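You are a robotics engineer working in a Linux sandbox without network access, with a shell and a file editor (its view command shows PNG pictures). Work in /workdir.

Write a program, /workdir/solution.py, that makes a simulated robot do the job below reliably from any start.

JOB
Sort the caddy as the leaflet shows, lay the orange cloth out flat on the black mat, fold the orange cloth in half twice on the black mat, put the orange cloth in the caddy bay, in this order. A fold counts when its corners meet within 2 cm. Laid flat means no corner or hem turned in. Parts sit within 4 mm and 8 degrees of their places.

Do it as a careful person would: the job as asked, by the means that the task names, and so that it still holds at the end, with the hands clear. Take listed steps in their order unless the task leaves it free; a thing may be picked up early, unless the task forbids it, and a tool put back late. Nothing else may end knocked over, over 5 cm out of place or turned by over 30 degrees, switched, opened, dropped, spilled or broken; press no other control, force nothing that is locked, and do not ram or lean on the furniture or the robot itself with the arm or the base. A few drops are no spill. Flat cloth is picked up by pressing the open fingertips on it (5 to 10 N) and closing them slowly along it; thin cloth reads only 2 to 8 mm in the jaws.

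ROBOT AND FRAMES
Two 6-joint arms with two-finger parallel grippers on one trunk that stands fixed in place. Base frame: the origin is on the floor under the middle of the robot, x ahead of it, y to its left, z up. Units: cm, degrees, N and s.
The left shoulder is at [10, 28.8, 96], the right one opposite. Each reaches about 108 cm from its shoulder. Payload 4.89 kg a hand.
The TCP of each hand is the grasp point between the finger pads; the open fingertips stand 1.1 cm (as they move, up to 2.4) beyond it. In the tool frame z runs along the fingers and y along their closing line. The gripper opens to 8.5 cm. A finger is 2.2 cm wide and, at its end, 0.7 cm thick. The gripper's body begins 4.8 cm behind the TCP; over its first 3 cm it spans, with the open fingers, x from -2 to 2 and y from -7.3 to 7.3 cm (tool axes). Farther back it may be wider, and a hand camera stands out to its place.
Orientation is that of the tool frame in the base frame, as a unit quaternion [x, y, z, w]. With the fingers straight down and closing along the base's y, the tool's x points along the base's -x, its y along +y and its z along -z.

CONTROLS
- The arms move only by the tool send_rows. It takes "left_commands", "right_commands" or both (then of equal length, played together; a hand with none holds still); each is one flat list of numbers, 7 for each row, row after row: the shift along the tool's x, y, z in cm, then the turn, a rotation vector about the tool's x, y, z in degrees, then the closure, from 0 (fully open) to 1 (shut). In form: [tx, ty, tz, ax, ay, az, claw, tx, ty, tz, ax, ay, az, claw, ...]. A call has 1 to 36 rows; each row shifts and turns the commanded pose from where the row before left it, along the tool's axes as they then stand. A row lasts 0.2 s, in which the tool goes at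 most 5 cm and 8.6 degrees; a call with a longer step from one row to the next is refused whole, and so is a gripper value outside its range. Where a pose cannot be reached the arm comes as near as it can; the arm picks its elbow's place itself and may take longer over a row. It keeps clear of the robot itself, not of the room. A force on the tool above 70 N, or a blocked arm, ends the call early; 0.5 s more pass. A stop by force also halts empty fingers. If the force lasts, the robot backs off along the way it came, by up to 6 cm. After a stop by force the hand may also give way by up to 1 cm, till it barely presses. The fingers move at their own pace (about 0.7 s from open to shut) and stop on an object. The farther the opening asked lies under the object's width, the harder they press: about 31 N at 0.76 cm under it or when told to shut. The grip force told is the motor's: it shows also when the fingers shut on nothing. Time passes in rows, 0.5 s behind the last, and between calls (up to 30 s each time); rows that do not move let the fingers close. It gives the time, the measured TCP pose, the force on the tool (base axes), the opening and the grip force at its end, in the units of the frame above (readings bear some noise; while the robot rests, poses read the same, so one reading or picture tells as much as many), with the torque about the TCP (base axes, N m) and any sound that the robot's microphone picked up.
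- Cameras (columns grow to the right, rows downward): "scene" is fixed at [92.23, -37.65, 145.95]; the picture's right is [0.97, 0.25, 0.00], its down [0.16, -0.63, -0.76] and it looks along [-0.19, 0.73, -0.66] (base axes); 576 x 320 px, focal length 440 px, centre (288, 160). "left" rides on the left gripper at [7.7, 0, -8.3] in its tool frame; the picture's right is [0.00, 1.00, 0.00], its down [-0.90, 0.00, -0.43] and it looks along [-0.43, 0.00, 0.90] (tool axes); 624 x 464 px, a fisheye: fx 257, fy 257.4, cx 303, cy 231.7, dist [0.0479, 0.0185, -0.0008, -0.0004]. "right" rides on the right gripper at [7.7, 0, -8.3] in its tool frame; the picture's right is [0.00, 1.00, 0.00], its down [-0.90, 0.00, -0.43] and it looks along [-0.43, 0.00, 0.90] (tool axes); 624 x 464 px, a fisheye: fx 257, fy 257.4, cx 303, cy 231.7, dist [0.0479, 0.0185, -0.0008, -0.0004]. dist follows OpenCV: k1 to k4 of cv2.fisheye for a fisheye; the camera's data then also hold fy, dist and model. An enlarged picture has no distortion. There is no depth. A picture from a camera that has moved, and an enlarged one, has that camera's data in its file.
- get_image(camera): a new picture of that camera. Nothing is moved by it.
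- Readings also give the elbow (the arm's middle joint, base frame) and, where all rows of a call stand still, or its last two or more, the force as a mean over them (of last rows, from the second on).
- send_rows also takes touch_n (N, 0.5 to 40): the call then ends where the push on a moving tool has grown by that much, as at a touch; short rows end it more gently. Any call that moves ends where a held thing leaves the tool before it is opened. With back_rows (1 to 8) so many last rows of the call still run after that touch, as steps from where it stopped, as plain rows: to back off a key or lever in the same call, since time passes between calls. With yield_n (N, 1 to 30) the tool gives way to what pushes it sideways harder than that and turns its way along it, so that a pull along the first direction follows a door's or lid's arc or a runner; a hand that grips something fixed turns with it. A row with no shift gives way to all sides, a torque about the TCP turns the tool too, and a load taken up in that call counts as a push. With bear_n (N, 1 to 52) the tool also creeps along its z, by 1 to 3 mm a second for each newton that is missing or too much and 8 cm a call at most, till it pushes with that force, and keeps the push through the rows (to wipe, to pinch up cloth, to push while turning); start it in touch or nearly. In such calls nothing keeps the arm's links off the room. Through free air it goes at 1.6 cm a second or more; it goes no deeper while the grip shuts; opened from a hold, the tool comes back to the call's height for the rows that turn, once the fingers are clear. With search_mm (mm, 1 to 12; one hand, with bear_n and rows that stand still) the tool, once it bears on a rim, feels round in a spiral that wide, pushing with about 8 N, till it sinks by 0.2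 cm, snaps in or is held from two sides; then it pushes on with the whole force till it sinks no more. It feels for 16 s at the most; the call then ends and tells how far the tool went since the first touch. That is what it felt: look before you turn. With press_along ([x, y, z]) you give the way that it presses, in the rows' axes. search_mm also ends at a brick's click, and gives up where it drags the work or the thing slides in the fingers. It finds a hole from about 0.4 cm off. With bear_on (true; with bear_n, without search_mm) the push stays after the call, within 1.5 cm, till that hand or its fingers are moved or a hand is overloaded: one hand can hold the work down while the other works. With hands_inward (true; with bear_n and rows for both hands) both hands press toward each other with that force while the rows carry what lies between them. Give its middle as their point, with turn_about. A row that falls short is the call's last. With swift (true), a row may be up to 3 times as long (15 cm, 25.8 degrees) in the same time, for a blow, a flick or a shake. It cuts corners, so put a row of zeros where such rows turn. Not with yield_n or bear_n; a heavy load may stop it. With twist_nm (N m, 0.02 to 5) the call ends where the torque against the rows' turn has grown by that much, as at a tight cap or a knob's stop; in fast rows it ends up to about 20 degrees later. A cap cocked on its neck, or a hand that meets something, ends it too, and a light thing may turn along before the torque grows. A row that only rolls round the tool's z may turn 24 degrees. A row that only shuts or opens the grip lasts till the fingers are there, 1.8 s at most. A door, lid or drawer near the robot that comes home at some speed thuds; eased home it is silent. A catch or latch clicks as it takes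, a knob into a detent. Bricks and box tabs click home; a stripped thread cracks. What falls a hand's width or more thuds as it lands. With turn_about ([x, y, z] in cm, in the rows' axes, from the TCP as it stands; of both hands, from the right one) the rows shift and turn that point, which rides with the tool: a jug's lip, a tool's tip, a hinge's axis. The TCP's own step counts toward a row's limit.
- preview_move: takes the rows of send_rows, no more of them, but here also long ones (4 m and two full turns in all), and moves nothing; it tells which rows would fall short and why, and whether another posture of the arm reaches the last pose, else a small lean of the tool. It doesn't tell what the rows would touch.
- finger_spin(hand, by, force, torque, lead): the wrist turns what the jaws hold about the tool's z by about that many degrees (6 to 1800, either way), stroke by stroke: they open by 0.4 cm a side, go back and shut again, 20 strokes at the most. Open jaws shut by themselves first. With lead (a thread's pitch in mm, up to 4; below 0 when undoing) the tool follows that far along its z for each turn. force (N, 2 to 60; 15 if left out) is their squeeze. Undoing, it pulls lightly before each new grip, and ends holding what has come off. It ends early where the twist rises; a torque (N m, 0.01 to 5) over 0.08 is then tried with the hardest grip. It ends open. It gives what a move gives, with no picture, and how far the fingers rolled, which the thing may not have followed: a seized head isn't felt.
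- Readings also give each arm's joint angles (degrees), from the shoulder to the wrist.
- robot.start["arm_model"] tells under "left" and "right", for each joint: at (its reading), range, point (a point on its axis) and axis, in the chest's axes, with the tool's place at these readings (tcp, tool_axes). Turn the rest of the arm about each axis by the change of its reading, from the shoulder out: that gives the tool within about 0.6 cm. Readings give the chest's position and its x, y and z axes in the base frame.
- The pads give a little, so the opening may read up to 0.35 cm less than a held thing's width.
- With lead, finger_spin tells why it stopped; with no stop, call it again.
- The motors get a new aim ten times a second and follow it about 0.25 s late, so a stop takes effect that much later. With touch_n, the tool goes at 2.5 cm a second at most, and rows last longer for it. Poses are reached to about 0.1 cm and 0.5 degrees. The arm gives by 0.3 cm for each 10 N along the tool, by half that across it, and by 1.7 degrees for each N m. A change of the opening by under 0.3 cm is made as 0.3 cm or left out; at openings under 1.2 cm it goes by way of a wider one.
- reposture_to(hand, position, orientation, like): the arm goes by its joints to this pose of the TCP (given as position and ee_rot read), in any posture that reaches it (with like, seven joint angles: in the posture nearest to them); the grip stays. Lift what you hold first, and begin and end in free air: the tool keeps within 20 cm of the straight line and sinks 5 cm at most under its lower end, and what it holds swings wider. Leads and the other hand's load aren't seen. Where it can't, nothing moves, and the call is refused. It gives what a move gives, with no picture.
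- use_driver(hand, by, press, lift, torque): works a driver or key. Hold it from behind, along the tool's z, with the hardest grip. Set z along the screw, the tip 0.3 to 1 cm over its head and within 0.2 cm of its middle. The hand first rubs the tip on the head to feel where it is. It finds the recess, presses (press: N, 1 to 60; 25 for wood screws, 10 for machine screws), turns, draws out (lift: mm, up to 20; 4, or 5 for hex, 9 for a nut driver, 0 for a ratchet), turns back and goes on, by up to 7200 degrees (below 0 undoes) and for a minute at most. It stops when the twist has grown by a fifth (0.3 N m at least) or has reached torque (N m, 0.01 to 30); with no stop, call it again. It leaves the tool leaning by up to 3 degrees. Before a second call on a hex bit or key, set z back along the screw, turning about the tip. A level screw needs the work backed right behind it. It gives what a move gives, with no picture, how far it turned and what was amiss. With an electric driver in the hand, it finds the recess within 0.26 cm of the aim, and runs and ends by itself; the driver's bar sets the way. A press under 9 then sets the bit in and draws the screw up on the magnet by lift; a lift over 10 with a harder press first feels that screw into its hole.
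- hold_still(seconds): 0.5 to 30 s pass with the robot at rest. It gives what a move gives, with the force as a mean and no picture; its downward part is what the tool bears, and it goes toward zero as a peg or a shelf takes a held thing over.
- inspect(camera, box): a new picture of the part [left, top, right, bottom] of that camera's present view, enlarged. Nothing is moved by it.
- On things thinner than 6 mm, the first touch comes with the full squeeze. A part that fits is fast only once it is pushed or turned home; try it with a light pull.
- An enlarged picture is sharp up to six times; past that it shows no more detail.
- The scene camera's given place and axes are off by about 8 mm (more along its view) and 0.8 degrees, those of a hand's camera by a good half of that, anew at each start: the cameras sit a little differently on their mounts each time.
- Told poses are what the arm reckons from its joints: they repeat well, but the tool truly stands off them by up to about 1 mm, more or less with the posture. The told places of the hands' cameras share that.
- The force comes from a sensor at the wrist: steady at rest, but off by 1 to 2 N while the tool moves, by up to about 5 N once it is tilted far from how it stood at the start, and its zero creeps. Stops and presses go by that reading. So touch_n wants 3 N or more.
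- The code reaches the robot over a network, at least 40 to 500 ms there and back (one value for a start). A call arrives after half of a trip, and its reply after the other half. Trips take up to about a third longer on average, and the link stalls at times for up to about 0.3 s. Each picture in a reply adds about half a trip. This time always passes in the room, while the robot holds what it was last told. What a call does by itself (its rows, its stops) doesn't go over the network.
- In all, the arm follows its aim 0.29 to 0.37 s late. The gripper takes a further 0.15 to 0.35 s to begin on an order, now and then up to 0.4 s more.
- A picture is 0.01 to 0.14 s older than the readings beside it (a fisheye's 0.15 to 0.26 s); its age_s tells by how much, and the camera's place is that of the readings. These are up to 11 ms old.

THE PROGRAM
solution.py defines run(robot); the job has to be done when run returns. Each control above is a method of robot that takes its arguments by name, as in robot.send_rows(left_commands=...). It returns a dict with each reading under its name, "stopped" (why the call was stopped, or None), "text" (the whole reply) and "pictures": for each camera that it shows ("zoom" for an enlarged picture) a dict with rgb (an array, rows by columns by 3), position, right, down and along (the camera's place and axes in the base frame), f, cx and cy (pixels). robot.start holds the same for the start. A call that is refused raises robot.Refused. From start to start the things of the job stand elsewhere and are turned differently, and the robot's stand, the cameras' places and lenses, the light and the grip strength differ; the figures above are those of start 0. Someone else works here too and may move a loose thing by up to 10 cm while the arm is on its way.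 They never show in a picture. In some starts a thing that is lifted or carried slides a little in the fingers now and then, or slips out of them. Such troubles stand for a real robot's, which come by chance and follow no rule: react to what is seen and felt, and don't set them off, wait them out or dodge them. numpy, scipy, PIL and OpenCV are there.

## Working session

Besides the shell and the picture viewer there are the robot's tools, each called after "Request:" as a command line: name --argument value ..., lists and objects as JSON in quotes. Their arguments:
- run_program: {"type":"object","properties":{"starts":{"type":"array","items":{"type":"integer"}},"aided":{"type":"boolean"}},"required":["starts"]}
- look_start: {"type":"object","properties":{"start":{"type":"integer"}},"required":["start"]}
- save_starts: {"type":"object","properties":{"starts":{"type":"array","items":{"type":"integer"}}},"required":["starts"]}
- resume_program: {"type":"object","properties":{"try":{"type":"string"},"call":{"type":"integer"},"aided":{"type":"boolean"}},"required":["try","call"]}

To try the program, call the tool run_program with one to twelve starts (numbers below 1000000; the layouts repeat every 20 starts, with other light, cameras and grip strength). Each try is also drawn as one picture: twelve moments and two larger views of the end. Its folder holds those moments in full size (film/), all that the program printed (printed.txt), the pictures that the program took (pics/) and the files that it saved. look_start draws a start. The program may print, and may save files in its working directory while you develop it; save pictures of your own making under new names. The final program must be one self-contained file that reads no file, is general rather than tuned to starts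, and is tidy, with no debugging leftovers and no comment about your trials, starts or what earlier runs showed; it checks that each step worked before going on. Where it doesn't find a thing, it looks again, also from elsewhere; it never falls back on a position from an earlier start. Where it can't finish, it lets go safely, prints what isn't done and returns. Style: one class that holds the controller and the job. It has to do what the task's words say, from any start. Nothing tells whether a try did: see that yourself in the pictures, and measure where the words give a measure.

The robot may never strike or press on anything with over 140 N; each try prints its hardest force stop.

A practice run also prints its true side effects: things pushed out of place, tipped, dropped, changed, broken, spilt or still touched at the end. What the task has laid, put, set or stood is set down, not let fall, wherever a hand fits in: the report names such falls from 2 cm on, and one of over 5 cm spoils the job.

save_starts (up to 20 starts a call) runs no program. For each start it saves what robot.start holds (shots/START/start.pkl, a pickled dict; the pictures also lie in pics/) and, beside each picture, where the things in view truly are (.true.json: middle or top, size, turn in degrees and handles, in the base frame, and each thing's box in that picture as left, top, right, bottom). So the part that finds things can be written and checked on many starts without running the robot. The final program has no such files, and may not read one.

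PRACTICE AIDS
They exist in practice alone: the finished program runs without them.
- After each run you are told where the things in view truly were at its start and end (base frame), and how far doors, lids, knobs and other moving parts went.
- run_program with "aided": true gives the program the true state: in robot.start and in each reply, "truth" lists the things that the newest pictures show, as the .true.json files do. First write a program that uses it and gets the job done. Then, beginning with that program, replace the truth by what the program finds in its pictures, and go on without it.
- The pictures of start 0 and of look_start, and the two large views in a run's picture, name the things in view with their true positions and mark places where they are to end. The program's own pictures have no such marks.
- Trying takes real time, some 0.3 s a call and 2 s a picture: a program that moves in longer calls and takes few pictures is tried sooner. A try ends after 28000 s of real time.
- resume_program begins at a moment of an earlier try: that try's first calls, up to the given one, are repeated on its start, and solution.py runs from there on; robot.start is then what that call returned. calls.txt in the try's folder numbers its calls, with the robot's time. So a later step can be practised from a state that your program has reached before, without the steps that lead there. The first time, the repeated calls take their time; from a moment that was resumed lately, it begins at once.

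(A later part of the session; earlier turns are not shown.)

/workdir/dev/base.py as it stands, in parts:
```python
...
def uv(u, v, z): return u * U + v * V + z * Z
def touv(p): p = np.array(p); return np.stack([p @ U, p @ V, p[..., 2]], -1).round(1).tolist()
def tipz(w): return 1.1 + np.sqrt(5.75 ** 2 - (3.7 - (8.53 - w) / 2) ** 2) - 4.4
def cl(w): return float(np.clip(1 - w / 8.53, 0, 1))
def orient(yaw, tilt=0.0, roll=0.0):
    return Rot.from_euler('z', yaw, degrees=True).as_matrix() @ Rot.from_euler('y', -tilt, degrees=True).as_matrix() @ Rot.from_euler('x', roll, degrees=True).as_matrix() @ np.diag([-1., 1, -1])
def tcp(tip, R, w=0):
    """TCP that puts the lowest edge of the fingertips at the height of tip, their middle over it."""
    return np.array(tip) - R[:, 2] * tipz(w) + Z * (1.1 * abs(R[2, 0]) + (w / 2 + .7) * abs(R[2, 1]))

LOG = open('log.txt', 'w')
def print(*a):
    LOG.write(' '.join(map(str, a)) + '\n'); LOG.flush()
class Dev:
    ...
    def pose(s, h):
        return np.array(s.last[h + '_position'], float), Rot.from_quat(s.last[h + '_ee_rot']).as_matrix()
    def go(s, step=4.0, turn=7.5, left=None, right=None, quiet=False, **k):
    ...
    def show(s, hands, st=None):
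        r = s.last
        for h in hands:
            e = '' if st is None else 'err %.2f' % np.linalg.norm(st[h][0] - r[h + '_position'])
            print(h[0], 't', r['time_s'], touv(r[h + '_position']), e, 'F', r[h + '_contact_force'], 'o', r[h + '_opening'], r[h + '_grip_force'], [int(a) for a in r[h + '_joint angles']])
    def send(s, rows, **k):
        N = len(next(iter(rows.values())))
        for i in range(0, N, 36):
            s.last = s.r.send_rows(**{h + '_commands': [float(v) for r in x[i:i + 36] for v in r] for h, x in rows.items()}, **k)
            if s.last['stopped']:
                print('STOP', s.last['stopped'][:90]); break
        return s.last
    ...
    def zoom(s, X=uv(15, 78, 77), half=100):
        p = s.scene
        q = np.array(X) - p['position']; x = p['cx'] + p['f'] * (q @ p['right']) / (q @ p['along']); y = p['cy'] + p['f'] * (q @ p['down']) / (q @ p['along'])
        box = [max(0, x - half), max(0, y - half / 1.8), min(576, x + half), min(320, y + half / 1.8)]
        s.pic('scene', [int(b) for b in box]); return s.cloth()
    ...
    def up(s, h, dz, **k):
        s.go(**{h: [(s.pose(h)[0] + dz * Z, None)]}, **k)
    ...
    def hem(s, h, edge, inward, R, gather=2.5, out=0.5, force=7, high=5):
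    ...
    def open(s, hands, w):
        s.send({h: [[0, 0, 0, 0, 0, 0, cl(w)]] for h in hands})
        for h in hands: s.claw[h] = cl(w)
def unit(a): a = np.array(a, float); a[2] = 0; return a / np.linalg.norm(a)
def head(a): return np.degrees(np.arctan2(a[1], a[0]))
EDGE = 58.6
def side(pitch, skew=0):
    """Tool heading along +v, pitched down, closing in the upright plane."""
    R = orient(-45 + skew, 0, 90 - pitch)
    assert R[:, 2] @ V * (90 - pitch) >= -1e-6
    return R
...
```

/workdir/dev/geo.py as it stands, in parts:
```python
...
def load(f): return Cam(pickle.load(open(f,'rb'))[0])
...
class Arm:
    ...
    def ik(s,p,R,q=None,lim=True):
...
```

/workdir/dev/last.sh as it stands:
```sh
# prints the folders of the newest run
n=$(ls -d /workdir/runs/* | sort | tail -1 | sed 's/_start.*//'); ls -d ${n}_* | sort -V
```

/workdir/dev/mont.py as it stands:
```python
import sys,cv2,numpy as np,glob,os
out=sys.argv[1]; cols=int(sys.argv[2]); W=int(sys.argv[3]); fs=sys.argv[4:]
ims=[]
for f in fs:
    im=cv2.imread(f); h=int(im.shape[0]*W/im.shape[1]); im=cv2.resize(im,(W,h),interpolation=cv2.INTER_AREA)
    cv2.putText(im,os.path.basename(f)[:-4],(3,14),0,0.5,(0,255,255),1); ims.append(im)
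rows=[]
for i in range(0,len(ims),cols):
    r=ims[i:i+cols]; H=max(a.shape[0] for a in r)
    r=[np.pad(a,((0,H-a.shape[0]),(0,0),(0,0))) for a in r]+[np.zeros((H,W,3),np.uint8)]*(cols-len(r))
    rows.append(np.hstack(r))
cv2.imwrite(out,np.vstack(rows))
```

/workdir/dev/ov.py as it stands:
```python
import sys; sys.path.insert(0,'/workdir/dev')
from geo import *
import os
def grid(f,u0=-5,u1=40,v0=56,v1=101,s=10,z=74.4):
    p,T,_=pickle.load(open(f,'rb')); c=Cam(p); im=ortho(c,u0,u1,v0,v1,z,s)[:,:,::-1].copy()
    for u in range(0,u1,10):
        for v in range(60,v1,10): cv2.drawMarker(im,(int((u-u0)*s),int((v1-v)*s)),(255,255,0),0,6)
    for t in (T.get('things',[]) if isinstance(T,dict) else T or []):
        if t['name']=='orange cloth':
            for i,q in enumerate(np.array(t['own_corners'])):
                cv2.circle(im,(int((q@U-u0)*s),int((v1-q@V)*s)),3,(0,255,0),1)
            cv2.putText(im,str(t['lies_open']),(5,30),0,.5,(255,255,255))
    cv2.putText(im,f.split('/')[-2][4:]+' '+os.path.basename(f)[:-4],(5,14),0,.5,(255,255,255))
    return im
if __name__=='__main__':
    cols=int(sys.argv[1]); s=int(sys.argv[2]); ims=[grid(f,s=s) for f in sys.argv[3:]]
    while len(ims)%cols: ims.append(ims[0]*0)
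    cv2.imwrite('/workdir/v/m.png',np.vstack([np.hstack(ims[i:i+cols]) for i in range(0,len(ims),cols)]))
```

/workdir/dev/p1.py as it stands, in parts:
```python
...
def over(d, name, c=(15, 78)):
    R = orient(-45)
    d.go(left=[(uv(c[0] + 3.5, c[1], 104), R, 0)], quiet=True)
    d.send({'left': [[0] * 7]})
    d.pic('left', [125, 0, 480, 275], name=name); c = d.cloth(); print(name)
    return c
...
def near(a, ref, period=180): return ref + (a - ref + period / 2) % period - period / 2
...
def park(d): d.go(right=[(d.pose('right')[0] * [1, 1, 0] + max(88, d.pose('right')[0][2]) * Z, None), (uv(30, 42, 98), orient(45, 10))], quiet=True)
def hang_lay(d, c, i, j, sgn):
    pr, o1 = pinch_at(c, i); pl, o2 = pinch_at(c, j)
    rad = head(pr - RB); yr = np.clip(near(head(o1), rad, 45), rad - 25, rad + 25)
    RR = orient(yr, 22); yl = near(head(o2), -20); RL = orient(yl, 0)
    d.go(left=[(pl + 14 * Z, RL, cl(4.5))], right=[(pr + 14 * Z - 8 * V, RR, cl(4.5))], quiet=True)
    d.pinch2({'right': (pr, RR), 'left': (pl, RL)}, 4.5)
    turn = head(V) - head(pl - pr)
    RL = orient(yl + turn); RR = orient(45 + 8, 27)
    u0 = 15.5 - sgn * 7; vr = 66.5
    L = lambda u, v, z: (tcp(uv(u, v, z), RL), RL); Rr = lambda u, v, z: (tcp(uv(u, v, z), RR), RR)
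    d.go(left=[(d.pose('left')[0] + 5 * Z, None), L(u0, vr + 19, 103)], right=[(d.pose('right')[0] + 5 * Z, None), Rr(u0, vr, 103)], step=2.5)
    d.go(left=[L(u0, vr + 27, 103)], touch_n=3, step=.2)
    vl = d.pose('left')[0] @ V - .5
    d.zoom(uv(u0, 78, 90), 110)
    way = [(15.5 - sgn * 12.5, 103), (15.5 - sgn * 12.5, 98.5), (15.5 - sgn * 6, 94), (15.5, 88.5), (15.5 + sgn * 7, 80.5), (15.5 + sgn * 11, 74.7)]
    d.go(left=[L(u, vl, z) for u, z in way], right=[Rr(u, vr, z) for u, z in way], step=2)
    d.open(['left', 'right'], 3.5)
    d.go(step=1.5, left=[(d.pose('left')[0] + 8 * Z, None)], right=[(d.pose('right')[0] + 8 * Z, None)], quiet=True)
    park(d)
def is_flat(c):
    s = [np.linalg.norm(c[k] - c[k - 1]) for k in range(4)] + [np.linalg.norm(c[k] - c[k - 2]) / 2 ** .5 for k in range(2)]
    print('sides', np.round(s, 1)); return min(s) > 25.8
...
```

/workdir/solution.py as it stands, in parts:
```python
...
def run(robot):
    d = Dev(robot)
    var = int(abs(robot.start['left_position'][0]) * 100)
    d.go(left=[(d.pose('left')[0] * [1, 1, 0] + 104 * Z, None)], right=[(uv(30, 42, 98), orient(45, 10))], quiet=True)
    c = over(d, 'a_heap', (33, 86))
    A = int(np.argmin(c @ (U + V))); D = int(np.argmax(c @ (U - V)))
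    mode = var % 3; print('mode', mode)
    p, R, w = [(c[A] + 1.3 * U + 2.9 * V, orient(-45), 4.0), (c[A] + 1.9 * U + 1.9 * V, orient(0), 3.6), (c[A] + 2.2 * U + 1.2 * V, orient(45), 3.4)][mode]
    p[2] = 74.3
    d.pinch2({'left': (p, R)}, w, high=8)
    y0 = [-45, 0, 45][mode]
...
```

```bash
cd /workdir; python3 dev/ov.py 6 6 $(for k in 0 1 2 3 4 5 6 7 8 9 10 11; do echo runs/020_start$k/b_drag.pkl; done) $(for k in 0 1 2 3 4 5 6 7 8 9 10 11; do echo runs/020_start$k/c_lay0.pkl; done); cut -c1-150 runs/020_start9/log.txt | head -60
```

```text
  e00 cloth [[35.9, 100.7, 74.1], [36.8, 86.3, 74.1], [51.4, 88.9, 74.1], [50.7, 102.2, 74.2]] open 0.32 top 80.0  wall 11
a_heap
mode 1
STOP stopped in row 8 (left hand): the force on the tool changed by as much as was asked; the c
l t 21.1 [38.9, 88.3, 76.7]  F [0.2, -1.3, 7.1] o 0.53 4.8 [-4, 60, 0, 52, 114, 89, -4]
l t 27.4 [8.0, 65.4, 77.3] err 0.11 F [0.4, 0.4, 3.2] o 0.17 29.8 [-15, 20, 0, 130, 150, 90, 39]
  e01 cloth [[-6.4, 85.8, 74.5], [6.9, 62.8, 74.3], [25.1, 75.0, 74.3], [20.0, 94.0, 74.4]] open 0.82 top 77.4  wall 101
b_drag
STOP stopped in row 8 (right hand): the force on the tool changed by as much as was asked; the 
STOP stopped in row 8 (left hand): the force on the tool changed by as much as was asked; the c
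r t 49.9 [8.1, 65.4, 77.0]  F [1.5, 1.1, 8.0] o 0.89 25.0 [50, 68, 0, 46, 135, 81, -23]
l t 49.9 [22.0, 76.1, 76.9]  F [0.2, 0.1, 7.1] o 0.89 26.3 [-8, 37, 0, 100, 137, 90, -71]
l t 53.5 [8.5, 85.4, 105.0] err 0.40 F [-0.5, -1.1, 0.3] o 0.26 7.2 [-24, 16, 0, 85, 101, 90, -31]
r t 53.5 [8.7, 65.5, 105.1] err 0.54 F [1.5, 2.1, -0.3] o 0.26 7.9 [52, 54, 0, 33, 114, 89, 0]
STOP stopped in row 9 (left hand): the force on the tool changed by as much as was asked; the c
l t 55.8 [8.6, 86.6, 105.1] err 6.89 F [-1.6, -2.4, -0.3] o 0.26 8.4 [-24, 17, 0, 83, 100, 89, -32]
  e02 cloth [[5.3, 68.7, 81.9], [8.3, 67.1, 100.0], [8.8, 85.1, 97.9], [8.0, 87.5, 86.7]] open 0.17 top 105.4  wall 172
l t 61.9 [26.5, 86.2, 77.3] err 0.18 F [-2.3, -1.9, 6.0] o 0.26 8.9 [-10, 47, 0, 79, 126, 90, -18]
r t 61.9 [26.7, 65.3, 77.5] err 0.18 F [3.0, 4.2, 0.2] o 0.26 7.4 [39, 61, 0, 62, 149, 84, -12]
  e03 cloth [[4.8, 65.8, 74.6], [25.7, 64.3, 74.3], [23.4, 79.3, 74.3], [12.7, 90.3, 74.3]] open 0.67 top 77.7  wall 223
c_lay0
sides [25.8 20.9 15.2 15.4 16.3 20.6]
STOP stopped in row 8 (right hand): the force on the tool changed by as much as was asked; the 
STOP stopped in row 7 (left hand): the force on the tool changed by as much as was asked; the c
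r t 90.9 [7.7, 67.3, 76.9]  F [2.1, 0.2, 9.3] o 0.17 30.0 [49, 72, 0, 37, 128, 78, -30]
l t 90.9 [13.5, 87.2, 76.8]  F [-1.7, -1.1, 7.1] o 0.23 3.5 [-20, 39, 0, 95, 135, 90, 38]
l t 94.6 [22.4, 85.6, 105.2] err 0.26 F [-0.9, -1.0, -0.2] o 0.2 29.7 [-13, 28, 0, 67, 96, 89, 63]
r t 94.6 [22.8, 65.6, 105.0] err 0.67 F [1.2, 1.6, -0.2] o 0.17 29.5 [42, 48, 0, 44, 119, 85, -9]
STOP stopped in row 6 (left hand): the force on the tool changed by as much as was asked; the c
l t 96.5 [22.4, 86.3, 105.1] err 7.20 F [-1.4, -2.0, 0.0] o 0.2 29.7 [-13, 29, 0, 66, 95, 89, 63]
  e04 cloth [[23.1, 65.3, 101.0], [25.4, 64.0, 81.1], [23.3, 87.5, 80.9], [20.1, 88.0, 100.2]] open 0.14 top 103.9  wall 316
l t 102.6 [4.5, 85.7, 77.4] err 0.27 F [-0.9, -1.7, 2.0] o 0.2 29.9 [-27, 33, 0, 107, 140, 90, 49]
r t 102.6 [4.6, 65.4, 77.4] err 0.11 F [1.8, 1.6, -0.1] o 0.17 29.9 [55, 68, 0, 47, 143, 91, 1]
  e05 cloth [[2.1, 63.1, 74.3], [27.2, 62.9, 74.3], [26.8, 89.9, 74.6], [1.0, 86.8, 74.3]] open 0.87 top 76.5  wall 370
c_lay1
sides [23.8 25.  26.9 26.  25.8 25.1]
STOP stopped in row 8 (right hand): the force on the tool changed by as much as was asked; the 
STOP stopped in row 7 (left hand): the force on the tool changed by as much as was asked; the c
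r t 132.2 [24.7, 64.6, 77.0]  F [0.2, 2.4, 8.0] o 0.69 14.3 [41, 62, 0, 59, 144, 88, -2]
l t 132.2 [24.7, 87.5, 76.8]  F [1.1, -0.3, 7.3] o 0.26 12.4 [-12, 47, 0, 81, 128, 90, -9]
STOP stopped in row 4 (right hand): the held thing left the tool; the commanded pose is now the
l t 133.7 [23.2, 87.3, 83.5] err 26.45 F [0.4, 0.0, -0.6] o 0.23 12.0 [-13, 40, 0, 81, 121, 89, -10]
r t 133.7 [23.3, 64.6, 83.4] err 26.64 F [-0.1, 0.6, -0.5] o 0.0 23.9 [42, 57, 0, 58, 138, 88, -2]
l t 164.0 [8.4, 93.3, 105.2] err 0.34 F [0.0, 0.0, 0.1] o 0.23 12.2 [-26, 25, 0, 72, 97, 89, -23]
  e06 cloth [[10.5, 81.5, 74.7], [7.4, 95.3, 82.5], [9.6, 96.4, 103.1], [6.3, 94.0, 80.0]] open 0.19 top 103.7  wall 548
l t 173.5 [26.5, 92.8, 77.2] err 0.07 F [0.9, -0.2, 0.7] o 0.26 12.6 [-13, 52, 0, 68, 121, 89, -10]
r t 173.5 [26.7, 65.4, 77.4] err 0.04 F [0.3, 0.6, -0.2] o 0.0 24.4 [39, 61, 0, 61, 149, 84, -12]
  e07 cloth [[8.5, 83.0, 75.1], [5.4, 95.2, 75.5], [28.8, 95.0, 75.0], [3.6, 94.3, 74.3]] open 0.37 top 77.0  wall 607
c_lay2
sides [12.3 12.6 23.4 25.3 16.7  1.7]
```

View /workdir/v/m.png

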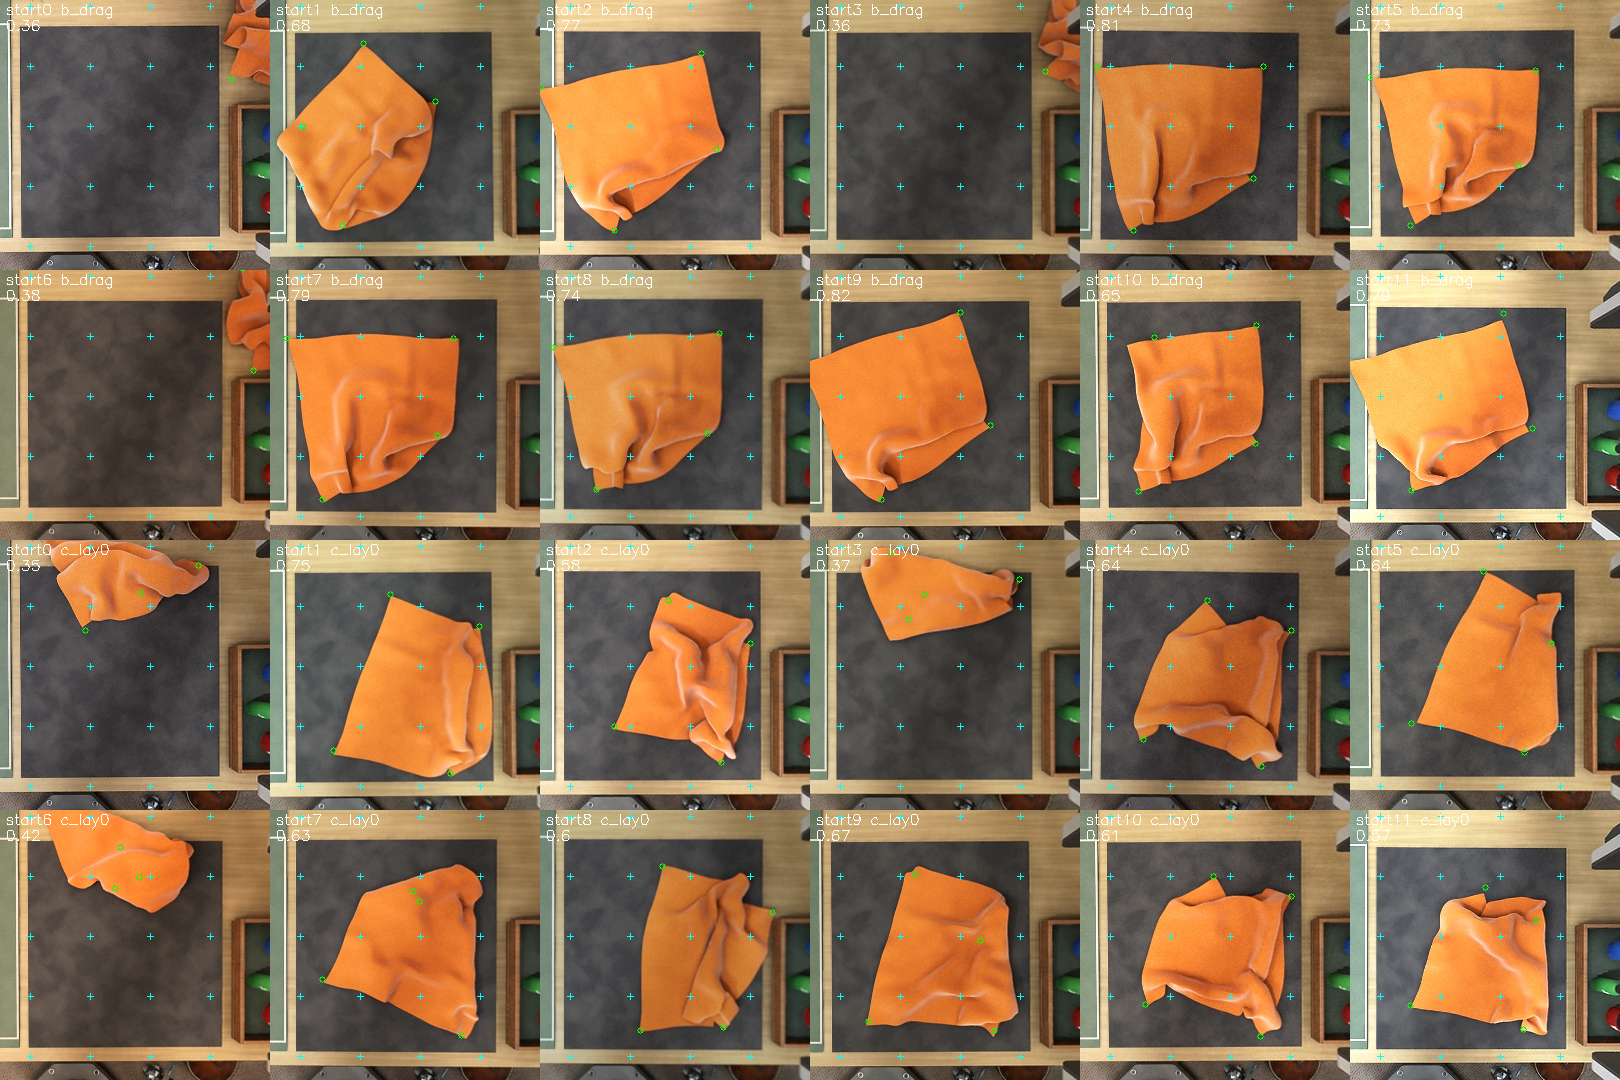

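```bash
cd /workdir; for k in 0 3 6; do sed -n 1,9p runs/020_start$k/log.txt | cut -c1-130 | grep -v -E "a_heap|b_drag|force on the tool changed"; done; echo; for k in 0 1 2 3 4 5 6 7 8 9 10 11; do echo $k $(grep -E "\]  F" runs/020_start$k/log.txt | sed -E 's/^(.).* o ([0-9.]+) ([0-9.]+) .*/\1:\2\/\3/'); done;  grep -h "left the tool" runs/020*/log.txt | cut -c1-50 | sort | uniq -c; sed -n 5,12p runs/020_start0/calls.txt | cut -c1-260
```

```text
  e00 cloth [[35.9, 100.7, 74.1], [36.8, 86.3, 74.1], [51.4, 88.9, 74.1], [50.7, 102.2, 74.2]] open 0.32 top 80.0  wall 11
mode 1
l t 17.3 [38.7, 88.3, 76.7]  F [-0.2, 0.2, 6.2] o 0.0 23.0 [-4, 60, 0, 53, 114, 89, -4]
l t 23.6 [7.8, 65.6, 77.3] err 0.24 F [-0.7, -0.1, -0.1] o 0.0 23.3 [-15, 20, 0, 130, 150, 90, 39]
  e01 cloth [[35.6, 102.3, 74.1], [33.6, 87.9, 74.1], [50.9, 87.8, 74.1], [50.7, 102.2, 74.2]] open 0.36 top 80.1  wall 61
  e00 cloth [[35.9, 100.7, 74.1], [36.8, 86.3, 74.1], [51.4, 88.9, 74.1], [50.7, 102.2, 74.2]] open 0.32 top 80.0  wall 9
mode 1
l t 20.6 [38.8, 88.2, 76.9]  F [0.4, 0.1, 6.5] o 0.15 1.4 [-4, 60, 0, 52, 113, 89, -4]
l t 27.0 [7.9, 65.5, 77.1] err 0.34 F [-0.4, 0.3, 0.1] o 0.0 30.5 [-15, 20, 0, 130, 151, 90, 39]
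  e01 cloth [[35.7, 101.9, 74.1], [34.2, 89.1, 74.1], [50.6, 87.0, 74.1], [50.7, 102.2, 74.2]] open 0.36 top 80.0  wall 70
  e00 cloth [[35.9, 100.7, 74.1], [36.8, 86.3, 74.1], [51.4, 88.9, 74.1], [50.7, 102.2, 74.2]] open 0.32 top 80.0  wall 8
mode 0
l t 20.3 [38.1, 89.4, 76.7]  F [1.4, 1.2, 7.2] o 0.0 2.6 [-5, 61, 0, 52, 113, 89, -50]
STOP stopped in row 4 (left hand): the held thing left the tool; the commanded pose is now the 
l t 21.7 [33.7, 89.0, 78.1] err 34.83 F [0.3, 0.9, -0.3] o 0.0 0.0 [-7, 55, 0, 62, 117, 89, -52]
  e01 cloth [[35.4, 101.5, 74.1], [37.2, 84.3, 74.1], [52.0, 88.9, 74.1], [50.7, 102.2, 74.2]] open 0.38 top 80.2  wall 63

0 l:0.0/23.0 r:0.0/22.8 l:1.27/27.6 r:0.0/25.3 l:0.0/22.8 r:1.61/0.0 l:1.52/0.8
1 l:0.44/4.7 r:0.36/10.0 l:0.64/6.2 r:0.24/33.0 l:0.2/33.5 r:0.2/33.0 l:0.24/32.9 r:0.6/2.5 l:0.24/32.3
2 l:0.25/24.9 r:0.25/29.3 l:0.58/19.7 r:0.04/26.1 l:0.22/12.1 r:1.58/0.1 l:1.58/1.2
3 l:0.15/1.4 r:0.0/29.2 l:0.42/9.8 r:0.0/31.0 l:0.49/5.0 r:0.0/30.7 l:0.27/37.9
4 l:0.65/5.5 r:0.68/3.8 l:0.44/13.7 r:0.51/2.4 l:0.29/6.1 r:0.21/20.3 l:0.61/3.3
5 l:0.68/7.1 r:1.24/24.3 l:0.56/3.5 r:0.16/2.4 l:0.16/25.8 r:2.32/0.0 l:2.32/0.6
6 l:0.0/2.6 r:0.0/32.5 l:0.15/41.8 r:0.0/35.2 l:0.19/42.4 r:0.0/33.2 l:0.34/14.2
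7 l:0.44/11.7 r:0.2/23.1 l:0.65/5.0 r:0.0/20.2 l:0.59/2.7 r:0.0/19.6 l:0.8/8.4
8 l:0.72/13.0 r:0.4/42.7 l:0.76/33.4 r:0.25/42.7 l:0.15/42.4 r:0.29/8.6 l:0.29/43.0 r:0.25/42.9 l:0.25/42.4
9 l:0.53/4.8 r:0.89/25.0 l:0.89/26.3 r:0.17/30.0 l:0.23/3.5 r:0.69/14.3 l:0.26/12.4
10 l:0.8/7.4 r:0.48/5.7 l:1.09/26.6 r:0.15/21.8 l:0.24/10.6 r:0.24/30.1 l:0.44/2.8
11 l:0.16/31.8 r:0.65/15.9 l:0.24/31.8 r:0.0/26.4 l:0.36/13.1 r:0.0/26.0 l:0.65/20.2
      1 STOP stopped in row 2 (left hand): the held thing 
      2 STOP stopped in row 3 (right hand): the held thing
      1 STOP stopped in row 4 (left hand): the held thing 
      1 STOP stopped in row 4 (right hand): the held thing
5 10.8 s send_rows
6 12.7 s send_rows
7 14.2 s send_rows
8 17.3 s send_rows
9 23.6 s send_rows
10 25.1 s send_rows
11 26.2 s send_rows
12 29.8 s send_rows
```

```bash
cd /workdir; python3 dev/ov.py 5 7 $(for k in 1 4 8 9 10; do echo runs/020_start$k/c_lay1.pkl; done) $(for k in 1 4 8 10; do echo runs/020_start$k/c_lay2.pkl; done) runs/020_start8/d_fold.pkl; cp v/m.png v/a.png; python3 dev/mont.py v/b.png 4 393 runs/020_start1/e04.png runs/020_start1/e06.png runs/020_start8/e04.png runs/020_start8/e06.png runs/020_start9/e04.png runs/020_start10/e06.png runs/020_start1/e08.png runs/020_start1/e09.png; python3 -c "
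import cv2,numpy as np
a=cv2.imread('v/a.png');b=cv2.imread('v/b.png');cv2.imwrite('v/m.png',np.vstack([a[:,:1572],b]))"
```

```text
(no output)
```

View /workdir/v/m.png

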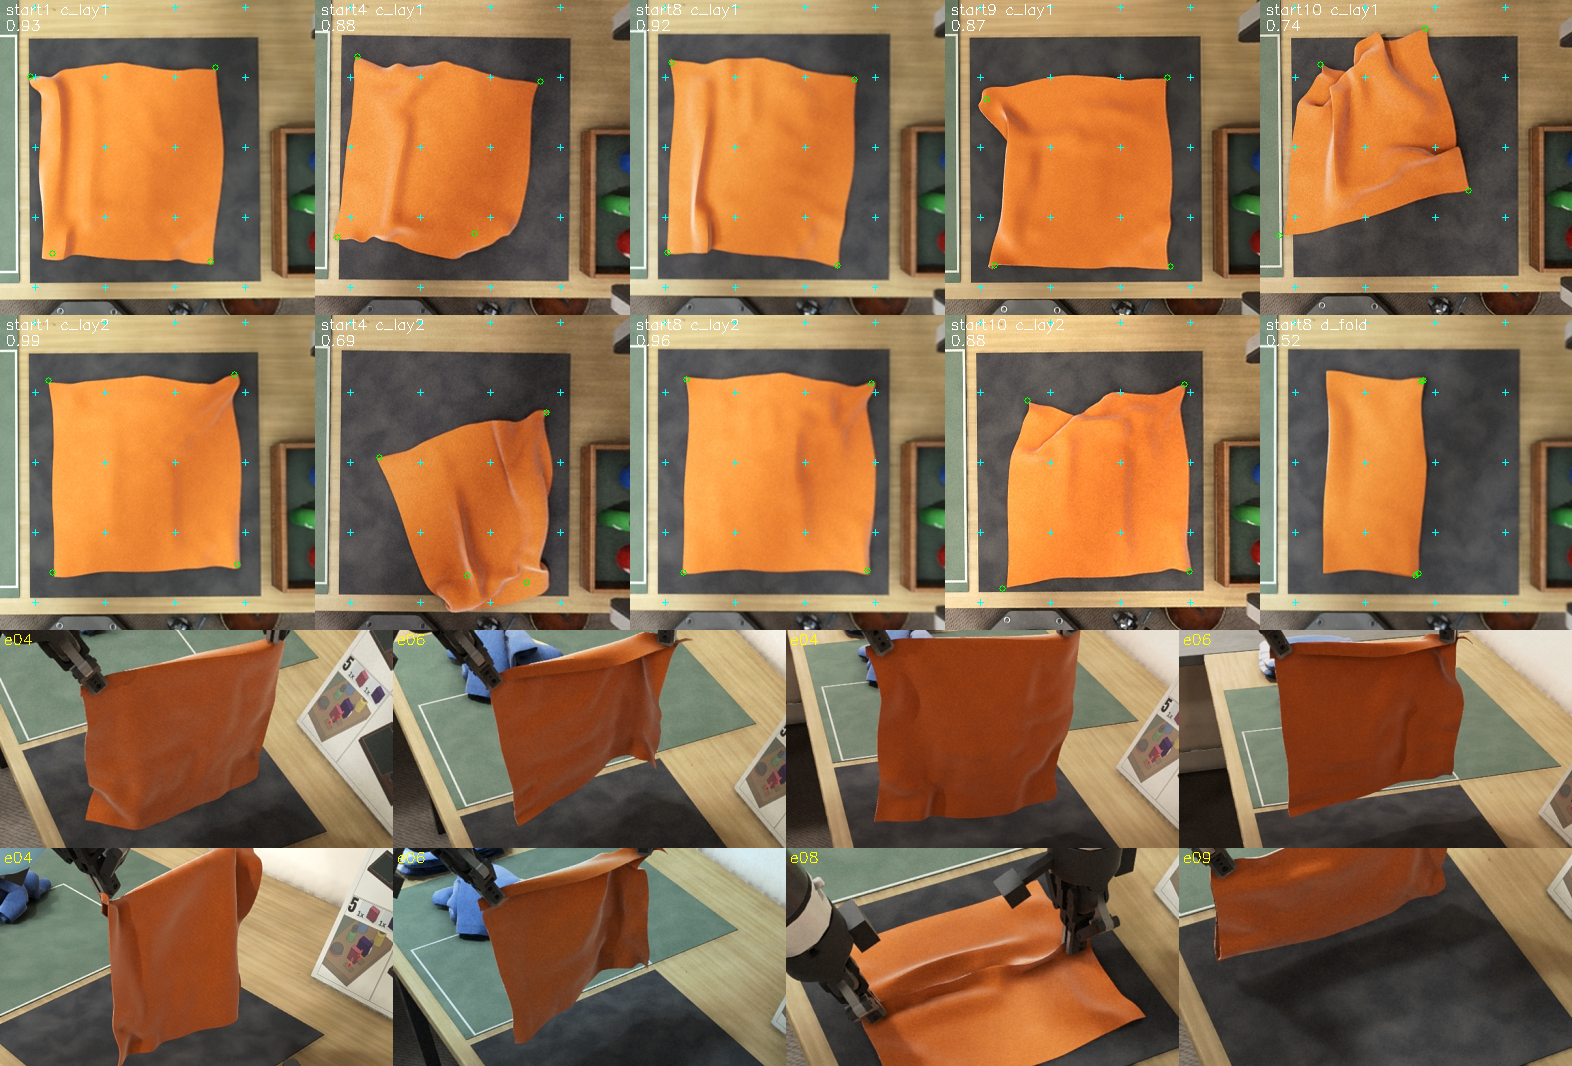

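```bash
cd /workdir; grep -n "inspect" runs/020_start7/calls.txt | head -3; python3 - <<'E'
s=open('dev/p1.py').read()
a=s.index('def hang_lay'); b=s.index('def is_flat'); c=s.index('def run')
open('dev/p1lib.py','w').write(s[:a]+s[b:c]+'''
def jaw(f, pitch, sgn, skew=0):
    """sgn +1: left end of the hem. The camera is on the outer side."""
    out = sgn * np.cross(Z, f); p, k = np.radians([pitch, skew])
    z0 = np.cos(p) * f - np.sin(p) * Z
    z = np.cos(k) * z0 - np.sin(k) * out; x = np.cos(k) * out + np.sin(k) * z0
    return np.array([x, np.cross(z, x), z]).T
def edge_grips(d, spots, w=5.0):
    Rs = {h: jaw(V, 18, s, k) for h, (u, s, k) in spots.items()}
    def at(h, out, z, x):
        R = Rs[h]; y = R[:, 1] * np.sign(R[2, 1]); u, s, k = spots[h]
        return (uv(u, EDGE - out - 1.1 * np.sin(np.radians(k)), z) + y * x / 2 - R[:, 2] * tipz(x), R, cl(x))
    d.go(**{h: [(uv(spots[h][0], EDGE - 9, 88), Rs[h], cl(w)), at(h, 5, 70.8, w), at(h, .25, 70.8, w)] for h in spots})
    d.go(**{h: [at(h, .55, 74.2, w)] for h in spots}, step=1, quiet=True)
    d.go(**{h: [at(h, .55, 74.2, x) for x in (4, 3, 2, 0)] for h in spots}, quiet=True)
    d.send({h: [[0, 0, 0, 0, 0, 0, 1]] for h in spots}); d.show(spots)
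def press(d, p, yaw, w=8.5, force=5):
    R = orient(yaw); Q = tcp([p[0], p[1], 74.4], R, w)
    d.go(left=[(Q + 7 * Z, R, cl(w)), (Q + 1.8 * Z, R)], quiet=True)
    d.go(left=[(Q - Z, R)], touch_n=3, step=.3, quiet=True)
    d.send({'left': [[0, 0, 0, 0, 0, 0, cl(w)]] * 2}, bear_n=force)
def slide(d, way, force=5):
    z = d.pose('left')[0][2]
    d.go(left=[([p[0], p[1], z], orient(y)) for p, y in way], turn=6, step=1.5, bear_n=force)
    d.up('left', 8, quiet=True)
def hang_lay(d, ul, ur):
    edge_grips(d, {'left': (ul, 1, 0), 'right': (ur, -1, 12)})
    d.zoom(uv(15, 68, 76), 100)
    sep = ur - ul - .3
    def bar(u, v, z, turn, pitch):
        f = Rot.from_euler('z', turn, degrees=True).apply(V); r = uv(u, v, z); l = r + sep * np.cross(Z, f)
        A, B = jaw(f, pitch, 1), jaw(f, pitch, -1, 12)
        return (l - A[:, 2] * tipz(0), A), (r - B[:, 2] * tipz(0), B)
    def play(*way, **k):
        w = [bar(*x) for x in way]; d.go(left=[a for a, b in w], right=[b for a, b in w], **k)
    play((ur, 58, 78, 0, 25), (ur, 60, 88, 0, 55), (ur, 61, 102.5, 0, 80), *[(ur + (28 - ur) * t, 61 + 2.8 * t, 102.5, -90 * t, 80 + 10 * t) for t in (.2, .4, .6, .8, 1)], step=2.5, turn=6)
    d.zoom(uv(28, 75, 88), 130)
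    play((29, 63.8, 100.3, -90, 90), (26, 63.8, 98.3, -90, 90), (21, 63.8, 94.5, -90, 88), (15, 63.8, 89, -90, 85), (8, 63.8, 81, -90, 80), (3.5, 63.8, 75.3, -90, 70), step=2)
    d.zoom(half=100)
    P = {h: d.pose(h) for h in ('left', 'right')}
    d.go(**{h: [(p + .3 * Z, R, cl(2.5))] for h, (p, R) in P.items()}, quiet=True); d.open(P, 2.5)
    d.go(**{h: [(p - 3 * R[:, 2] - 1.5 * U, R), (p - 3 * U + 10 * Z, R)] for h, (p, R) in P.items()}, step=1.5, quiet=True)
    park(d)
''')
E
cat dev/base.py dev/p1lib.py > solution.py; cat >> solution.py <<'E'
def run(robot):
    d = Dev(robot)
    c=d.zoom()
    i,j=sorted(np.argsort(c@V)[2:],key=lambda x:c[x]@U)
    m=(c[i]+c[j])/2; e=unit(c[j]-c[i]); n=np.cross(e,Z)   # inward
    y0=head(n)
    press(d,m+3.5*n,y0)
    y1=near(45,y0+180,360)
    cu,cv=15,78
    way=[(uv(cu-9*np.sin(np.pi*t),cv+10*np.cos(np.pi*t),0),y0+(y1-y0)*t) for t in np.linspace(0,1,9)[1:]]+[(uv(15,64,0),y1)]
    slide(d,way)
    c=over(d,'a')
    m=(c[i]+c[j])/2; e=unit(c[j]-c[i]); n=np.cross(e,Z)
    press(d,m+8*n,head(n))
    slide(d,[(uv(15,EDGE-2.4+8,0),45)])
    c=over(d,'b',(15,74))
    hang_lay(d,c[j]@U+2.3,c[i]@U-2.3)
    c=over(d,'c'); is_flat(c)
E
```

```text
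4:4 5.9 s inspect
14:14 30.6 s inspect
23:23 53.0 s inspect
```

Request:
resume_program --try "020_start7" --call 14 --aided true

```text
start 7: the program ran to its end; ended at 94 s after 35 calls; force stops 0; side effects: none; picture: runs/021_start7/film.png
truly, at the start (base frame, cm): blue guitar polish bottle middle [83.8, 27.0, 79.1], turned -45.0 degrees; yellow fretboard oil bottle middle [88.5, 22.3, 78.6], turned -45.0 degrees; green string cleaner bottle middle [77.4, 25.2, 78.1], turned -45.0 degrees; white nut lubricant bottle middle [86.8, 15.9, 77.6], turned -45.0 degrees; red wax pot middle [75.7, 18.9, 76.5], turned -45.0 degrees; purple coarse fret eraser middle [80.4, 14.2, 76.7], turned -45.0 degrees; pink fine fret eraser middle [82.1, 20.6, 76.7], turned -45.0 degrees; orange cloth middle [96.6, 35.7, 75.6], its own corners [[96.6, 45.8, 74.1], [87.1, 35.0, 74.1], [99.2, 26.5, 74.1], [108.1, 36.4, 74.2]], 32% lying open; black mat top [66.5, 44.6, 74.2], turned -45.0 degrees; caddy bay top [82.1, 20.6, 74.7], turned -45.0 degrees
truly, at the end (base frame, cm): blue guitar polish bottle middle [83.8, 27.0, 79.1], turned -45.0 degrees; yellow fretboard oil bottle middle [88.5, 22.3, 78.6], turned -45.0 degrees; green string cleaner bottle middle [77.4, 25.2, 78.1], turned -45.0 degrees; white nut lubricant bottle middle [86.8, 15.9, 77.6], turned -45.0 degrees; red wax pot middle [75.7, 18.9, 76.5], turned -45.0 degrees; purple coarse fret eraser middle [80.4, 14.2, 76.7], turned -45.0 degrees; pink fine fret eraser middle [82.1, 20.6, 76.7], turned -45.0 degrees; orange cloth middle [58.7, 36.0, 74.5], its own corners [[59.8, 21.2, 70.4], [72.1, 27.2, 74.3], [67.1, 52.0, 74.3], [41.5, 41.4, 74.1]], 77% lying open; black mat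 top [66.5, 44.6, 74.2], turned -45.0 degrees; caddy bay top [82.1, 20.6, 74.7], turned -45.0 degrees; blue t-shirt middle [32.9, 81.8, 77.1], its own corners (two of the hem, then the upper outer ends) [[25.4, 80.7, 74.4], [29.5, 80.1, 74.4], [39.2, 78.3, 74.3], [22.3, 84.5, 74.3]], the middle of its top edge [43.8, 88.8, 75.6], 18% lying open; leaflet middle [103.8, 55.3, 87.3], turned -45.0 degrees
```

```bash
cd /workdir; r=$(sh dev/last.sh); cut -c1-140 $r/log.txt; python3 dev/ov.py 3 8 $r/[abc].pkl; cp v/m.png v/a.png; python3 dev/mont.py v/b.png 3 360 $r/e0[3-5].png; python3 -c "
import cv2,numpy as np
a=cv2.imread('v/a.png');b=cv2.imread('v/b.png');cv2.imwrite('v/m.png',np.vstack([a,b]))"
```

```text
  e00 cloth [[-2.2, 89.6, 74.4], [3.7, 62.7, 74.3], [22.9, 73.4, 74.3], [25.6, 89.5, 74.4]] open 0.79 top 77.3  wall 1
STOP stopped in row 9 (left hand): the force on the tool changed by as much as was asked; the c
l t 45.6 [14.9, 64.0, 75.4] err 0.10 F [0.6, 1.5, 5.4] o 8.57 1.5 [-7, 27, 0, 123, 150, 90, 37]
  e01 cloth [[28.4, 59.5, 74.5], [33.4, 70.6, 74.3], [13.0, 88.2, 74.3], [1.1, 63.1, 74.4]] open 0.78 top 77.1  wall 47
a
STOP stopped in row 9 (left hand): the force on the tool changed by as much as was asked; the c
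l t 59.3 [15.0, 64.3, 75.5] err 0.09 F [1.3, 1.0, 4.6] o 8.57 1.4 [-7, 27, 0, 123, 150, 90, 38]
  e02 cloth [[27.3, 57.3, 70.4], [31.7, 70.2, 74.3], [10.7, 84.2, 74.3], [0.1, 58.6, 74.1]] open 0.77 top 76.7  wall 83
b
l t 68.9 [2.4, 50.3, 84.8] err 12.87 F [2.4, -1.4, -2.2] o 5.0 0.1 [30, 52, 0, 151, 242, 157, -39]
r t 68.9 [25.2, 50.8, 80.9] err 9.35 F [3.6, -1.9, 3.8] o 5.03 0.0 [34, 61, 0, 101, 233, 68, -93]
l t 72.8 [2.4, 50.3, 84.7]  F [2.2, -1.3, -2.3] o 0.0 20.2 [30, 52, 0, 151, 242, 157, -39]
r t 72.8 [25.3, 53.0, 79.3]  F [4.1, -1.7, 3.7] o 0.0 19.1 [34, 64, 0, 96, 232, 68, -93]
  e03 cloth [[27.3, 57.3, 70.4], [31.7, 70.2, 74.3], [10.7, 84.2, 74.3], [0.1, 58.6, 74.1]] open 0.77 top 76.7  wall 92
l t 73.8 [2.4, 50.3, 84.6] err 48.48 F [2.8, -1.6, -1.7] o 0.0 20.3 [30, 53, 0, 151, 242, 157, -39]
r t 73.8 [25.4, 53.8, 79.2] err 27.47 F [3.5, -1.3, 3.4] o 0.0 18.5 [35, 64, 0, 95, 228, 68, -93]
  e04 cloth [[27.3, 57.3, 70.4], [31.7, 70.2, 74.3], [10.7, 84.2, 74.3], [0.1, 58.6, 74.1]] open 0.77 top 76.7  wall 95
l t 84.6 [2.7, 86.1, 77.5] err 0.07 F [0.8, 0.1, -1.0] o 0.0 20.1 [-38, 31, 0, 114, 148, 70, -172]
r t 84.6 [2.6, 63.1, 77.4] err 0.23 F [-0.2, 0.4, 1.3] o 0.0 19.2 [61, 84, 0, 7, 98, 112, 13]
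  e05 cloth [[27.3, 57.3, 70.4], [31.7, 70.2, 74.3], [10.7, 84.2, 74.3], [0.1, 58.6, 74.1]] open 0.77 top 76.7  wall 112
  e06 cloth [[27.3, 57.3, 70.4], [31.7, 70.2, 74.3], [10.7, 84.2, 74.3], [0.1, 58.6, 74.1]] open 0.77 top 76.7  wall 125
c
sides [27.5 14.2 25.3 27.7 22.6 23.9]
```

View /workdir/v/m.png

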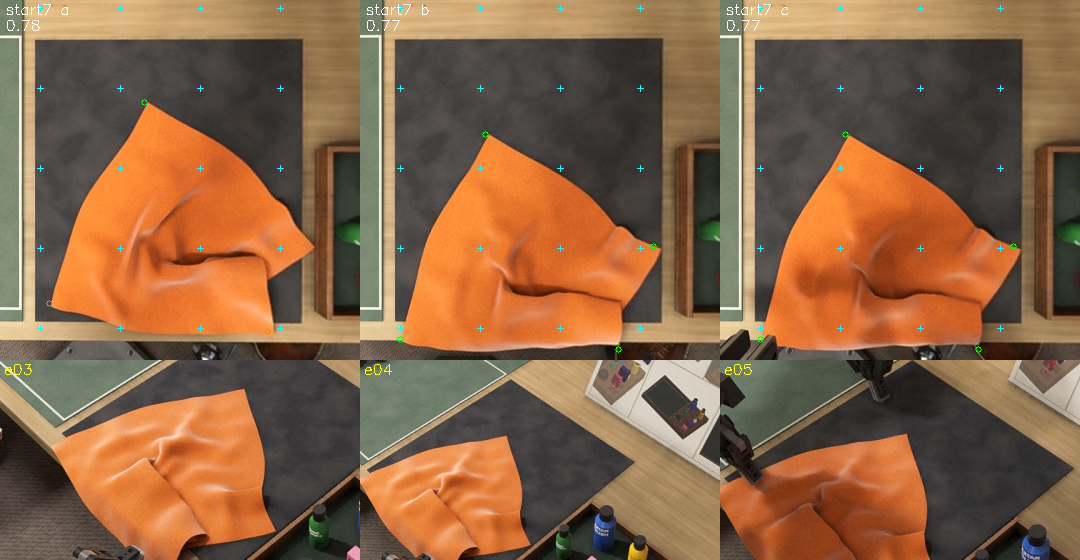

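```bash
cd /workdir; python3 - <<'E'
s=open('dev/p1lib.py').read()
a=s.index('def hang_lay')
s=s[:a]+'''
def pinch(d, grips, w=4.5, force=7, high=5):
    P = {h: tcp(t, R, w) for h, (t, R) in grips.items()}
    d.go(**{h: [(P[h] + high * Z, R, cl(w)), (P[h] + 1.2 * Z, R)] for h, (t, R) in grips.items()}, quiet=True)
    for h, (t, R) in grips.items():
        d.go(**{h: [(P[h] - Z, R)]}, touch_n=3, step=0.25, quiet=True)
    d.send({h: [[0, 0, 0, 0, 0, 0, cl(w)]] * 4 for h in grips}, bear_n=force)
    ws = list(np.linspace(w, 1.6, int(round((w - 1.6) / .7)) + 1)[1:]) + [0, 0]
    d.send({h: [[0, 0, 0, 0, 0, 0, cl(x)] for x in ws] for h in grips}, bear_n=force)
    for h in grips: d.claw[h] = 1.
    d.send({h: [[0, 0, 0, 0, 0, 0, 1]] * 2 for h in grips}); d.show(grips)
def hang_lay(d, cr, cl_, P):
    a = unit(cl_ - cr); n = np.cross(Z, a); w = 4.4
    if P:
        pr, pl = cr + 3.4 * a + 1.5 * n, cl_ - 3.4 * a + 1.5 * n
        RR = RL = orient(head(-n)); sep = np.linalg.norm((pl - pr)[:2]) - w + .6
        hi = lambda t: orient(-45, 0, t); RL2 = orient(-45); vr = 61.8 + 3.4 + w / 2 - .3; ue = 29 - 1.5
    else:
        pr, pl = cr + 2.1 * a + 2.85 * n, cl_ - 1.5 * a + 2.85 * n
        RR, RL = orient(head(a), 10), orient(head(a)); sep = np.linalg.norm((pl - pr)[:2]) - .2
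        hi = lambda t: orient(45, t); RL2 = orient(45); vr = 61.8 + 2.1; ue = 29 - 2.85 - w / 2
    pr[2] = pl[2] = 74.4
    d.go(left=[(pl + 12 * Z, RL, cl(w))], right=[(pr + 16 * Z - 10 * V, RR, cl(w))], quiet=True)
    pinch(d, {'right': (pr, RR), 'left': (pl, RL)}, w)
    def play(*way, **k):
        d.go(left=[(uv(u, vr + sep, z) - RL2[:, 2] * tipz(0), RL2) for u, z, t in way], right=[(uv(u, vr, z) - hi(t)[:, 2] * tipz(0), hi(t)) for u, z, t in way], **k)
    play((ue - 2, 80, 10), (15, 97, 22), (ue - 25.5, 103, 30), step=2.5)
    d.zoom(uv(5, 76, 90), 110)
    play((ue - 25.5, 99.5, 28), (ue - 22, 97.5, 27), (ue - 17, 94, 23), (ue - 12, 89, 18), (ue - 5, 81, 14), (ue - 1.5, 77, 10), (ue - 1.5, 75.2, 10 if not P else 5), step=2)
    for h in ('right', 'left'): d.go(**{h: [(d.pose(h)[0] - 1.5 * Z, None if h == 'left' or not P else hi(0))]}, touch_n=3, step=.25, quiet=True)
    d.send({h: [[0, 0, 0, 0, 0, 0, 1]] * 3 for h in ('left', 'right')}, bear_n=4)
    d.zoom(half=100)
    S = {h: d.pose(h) for h in ('left', 'right')}; out = {'left': V, 'right': -V} if P else {'left': U, 'right': U}
    d.go(**{h: [(p + out[h] * x / 2 + U * 1.5 * x / w - Z * (tipz(0) - tipz(x)), R, cl(x)) for x in np.linspace(1.4, w, 6)] + [(p + out[h] * w / 2 + 2.0 * U - Z * (tipz(0) - tipz(w)), R)] * 3 for h, (p, R) in S.items()}, bear_n=4)
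    d.go(**{h: [(d.pose(h)[0] + 9 * Z, None)] for h in S}, quiet=True)
    park(d)
def hang_fold(d, c, sg):
    o = np.argsort(c @ V); n_, f_ = sorted(o[:2], key=lambda x: c[x] @ U), sorted(o[2:], key=lambda x: c[x] @ U)
    mn, mf = c[n_].mean(0), c[f_].mean(0); e = unit(mf - mn)
    en, ef = unit(c[n_[1]] - c[n_[0]]), unit(c[f_[1]] - c[f_[0]])
    pr, pl = mn + 1.9 * e, mf - 1.5 * e; pr[2] = pl[2] = 74.4
    RR = orient(head(en) + 90, 16); RL = orient(head(ef) + 90, 0)
    d.go(left=[(pl + 14 * Z, RL, cl(4.5))], right=[(pr + 14 * Z - 8 * V, RR, cl(4.5))], quiet=True)
    pinch(d, {'right': (pr, RR), 'left': (pl, RL)}, 4.5)
    x = np.cross(e, Z)
    def both(*w, step=1.5):
        d.go(left=[(tcp(pl + sg * u * x + z * Z, RL), RL) for u, z in w], right=[(tcp(pr + sg * u * x + z * Z, RR), RR) for u, z in w], step=step)
    both((0, 13), (-8, 14), (-7, 11), (-2, 8), (5, 2.5), (10, 0.4))
    d.open(['left', 'right'], 3)
    d.go(step=1.5, left=[(d.pose('left')[0] + 8 * Z, None)], right=[(d.pose('right')[0] + 8 * Z, None)], quiet=True)
    park(d)
    c = over(d, 'd_fold')
    print('MISMATCH', touv(c[n_[0]] - c[n_[1]]), touv(c[f_[0]] - c[f_[1]]))
'''
open('dev/p1lib.py','w').write(s)
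E
cat dev/base.py dev/p1lib.py > solution.py; cat >> solution.py <<'E'
def run(robot):
    d = Dev(robot)
    var = int(abs(robot.start['left_position'][0]) * 100); P = var % 2
    d.go(left=[(d.pose('left')[0] * [1, 1, 0] + 104 * Z, None)], right=[(uv(30, 42, 98), orient(45, 10))], quiet=True)
    c = over(d, 'a_heap', (33, 86))
    A = int(np.argmin(c @ (U + V))); print('mode', P)
    p, R = c[A] + 2.6 * U + 2.6 * V, orient(0); p[2] = 74.3
    pinch(d, {'left': (p, R)}, 4.5, high=8)
    d.go(left=[(tcp(uv(u, v, z), R), orient(a)) for u, v, z, a in ((36, 89, 76, 0), (20, 90, 76, 0), (10, 85, 76, 15), (6, 76, 76, 35), (8, 65.5, 75, 55))], step=2)
    d.open(['left'], 3.5); d.up('left', 8, quiet=True)
    c = over(d, 'b_drag')
    i, j = sorted(np.argsort(c @ V)[2:], key=lambda x: c[x] @ U)
    m = (c[i] + c[j]) / 2; e = unit(c[j] - c[i]); n = np.cross(e, Z)
    y0 = near(head(n), 45); press(d, m + 5 * n, y0)
    y1 = y0 + near(head(-U) - head(n), -90, 360); p0 = m + 5 * n; p1 = uv(24, 74.5, 0)
    slide(d, [(p0 + (p1 - p0) * t + 2 * np.sin(np.pi * t) * (U + V), y0 + (y1 - y0 - 5) * t) for t in np.linspace(0, 1, 5)[1:]])
    c = over(d, 'b_shove')
    for k in range(3):
        hang_lay(d, c[j], c[i], P)
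        c = over(d, 'c_lay%d' % k); ok = is_flat(c)
    if ok: hang_fold(d, c, 1)
E
python3 - <<'E'
import sys; sys.path.insert(0,'/workdir/dev')
from geo import *
import os; os.chdir('/tmp')
exec(open('/workdir/dev/base.py').read().replace('def print','def print2'))
print(orient(-45,0,20)[:,2]@V)
s=pickle.load(open('/workdir/shots/1/start.pkl','rb')); A=Arm(s['arm_model']['right']); q=None
for u,v,z,t in ((27.5,65.2,74.4,0),(25,67,80,10),(15,67,97,22),(2,67,103,30),(2,67,99.5,28),(10.5,67,94,23),(15.5,67,89,18),(26,67,77,10),(26,67,74.5,0)):
    R=orient(-45,0,t); q,e=A.ik(uv(u,v,z)-R[:,2]*2.4,R,q); print(u,z,q.round(),round(e,2))
print([int(abs(pickle.load(open(f'/workdir/shots/{k}/start.pkl','rb'))['left_position'][0])*100)%2 for k in range(20)])
E
```

```text
0.3420201433256686
27.5 74.4 [41. 75. 23. 98. 90. 86.] 0.0
25 80 [ 42.  67.  35. 112.  89.  87.] 0.0
15 97 [ 49.  56.  37. 115.  91.  94.] 0.01
2 103 [ 58.  59.  26. 114.  96. 101.] 0.01
2 99.5 [ 58.  61.  27. 115.  96. 101.] 0.0
10.5 94 [ 52.  58.  38. 119.  93.  96.] 0.0
15.5 89 [ 48.  60.  38. 117.  91.  93.] 0.01
26 77 [ 41.  68.  37. 115.  89.  86.] 0.0
26 74.5 [42. 87.  2. 86. 90. 87.] 3.27
[1, 1, 1, 1, 1, 1, 0, 1, 1, 0, 0, 1, 0, 1, 1, 0, 1, 0, 0, 1]
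```

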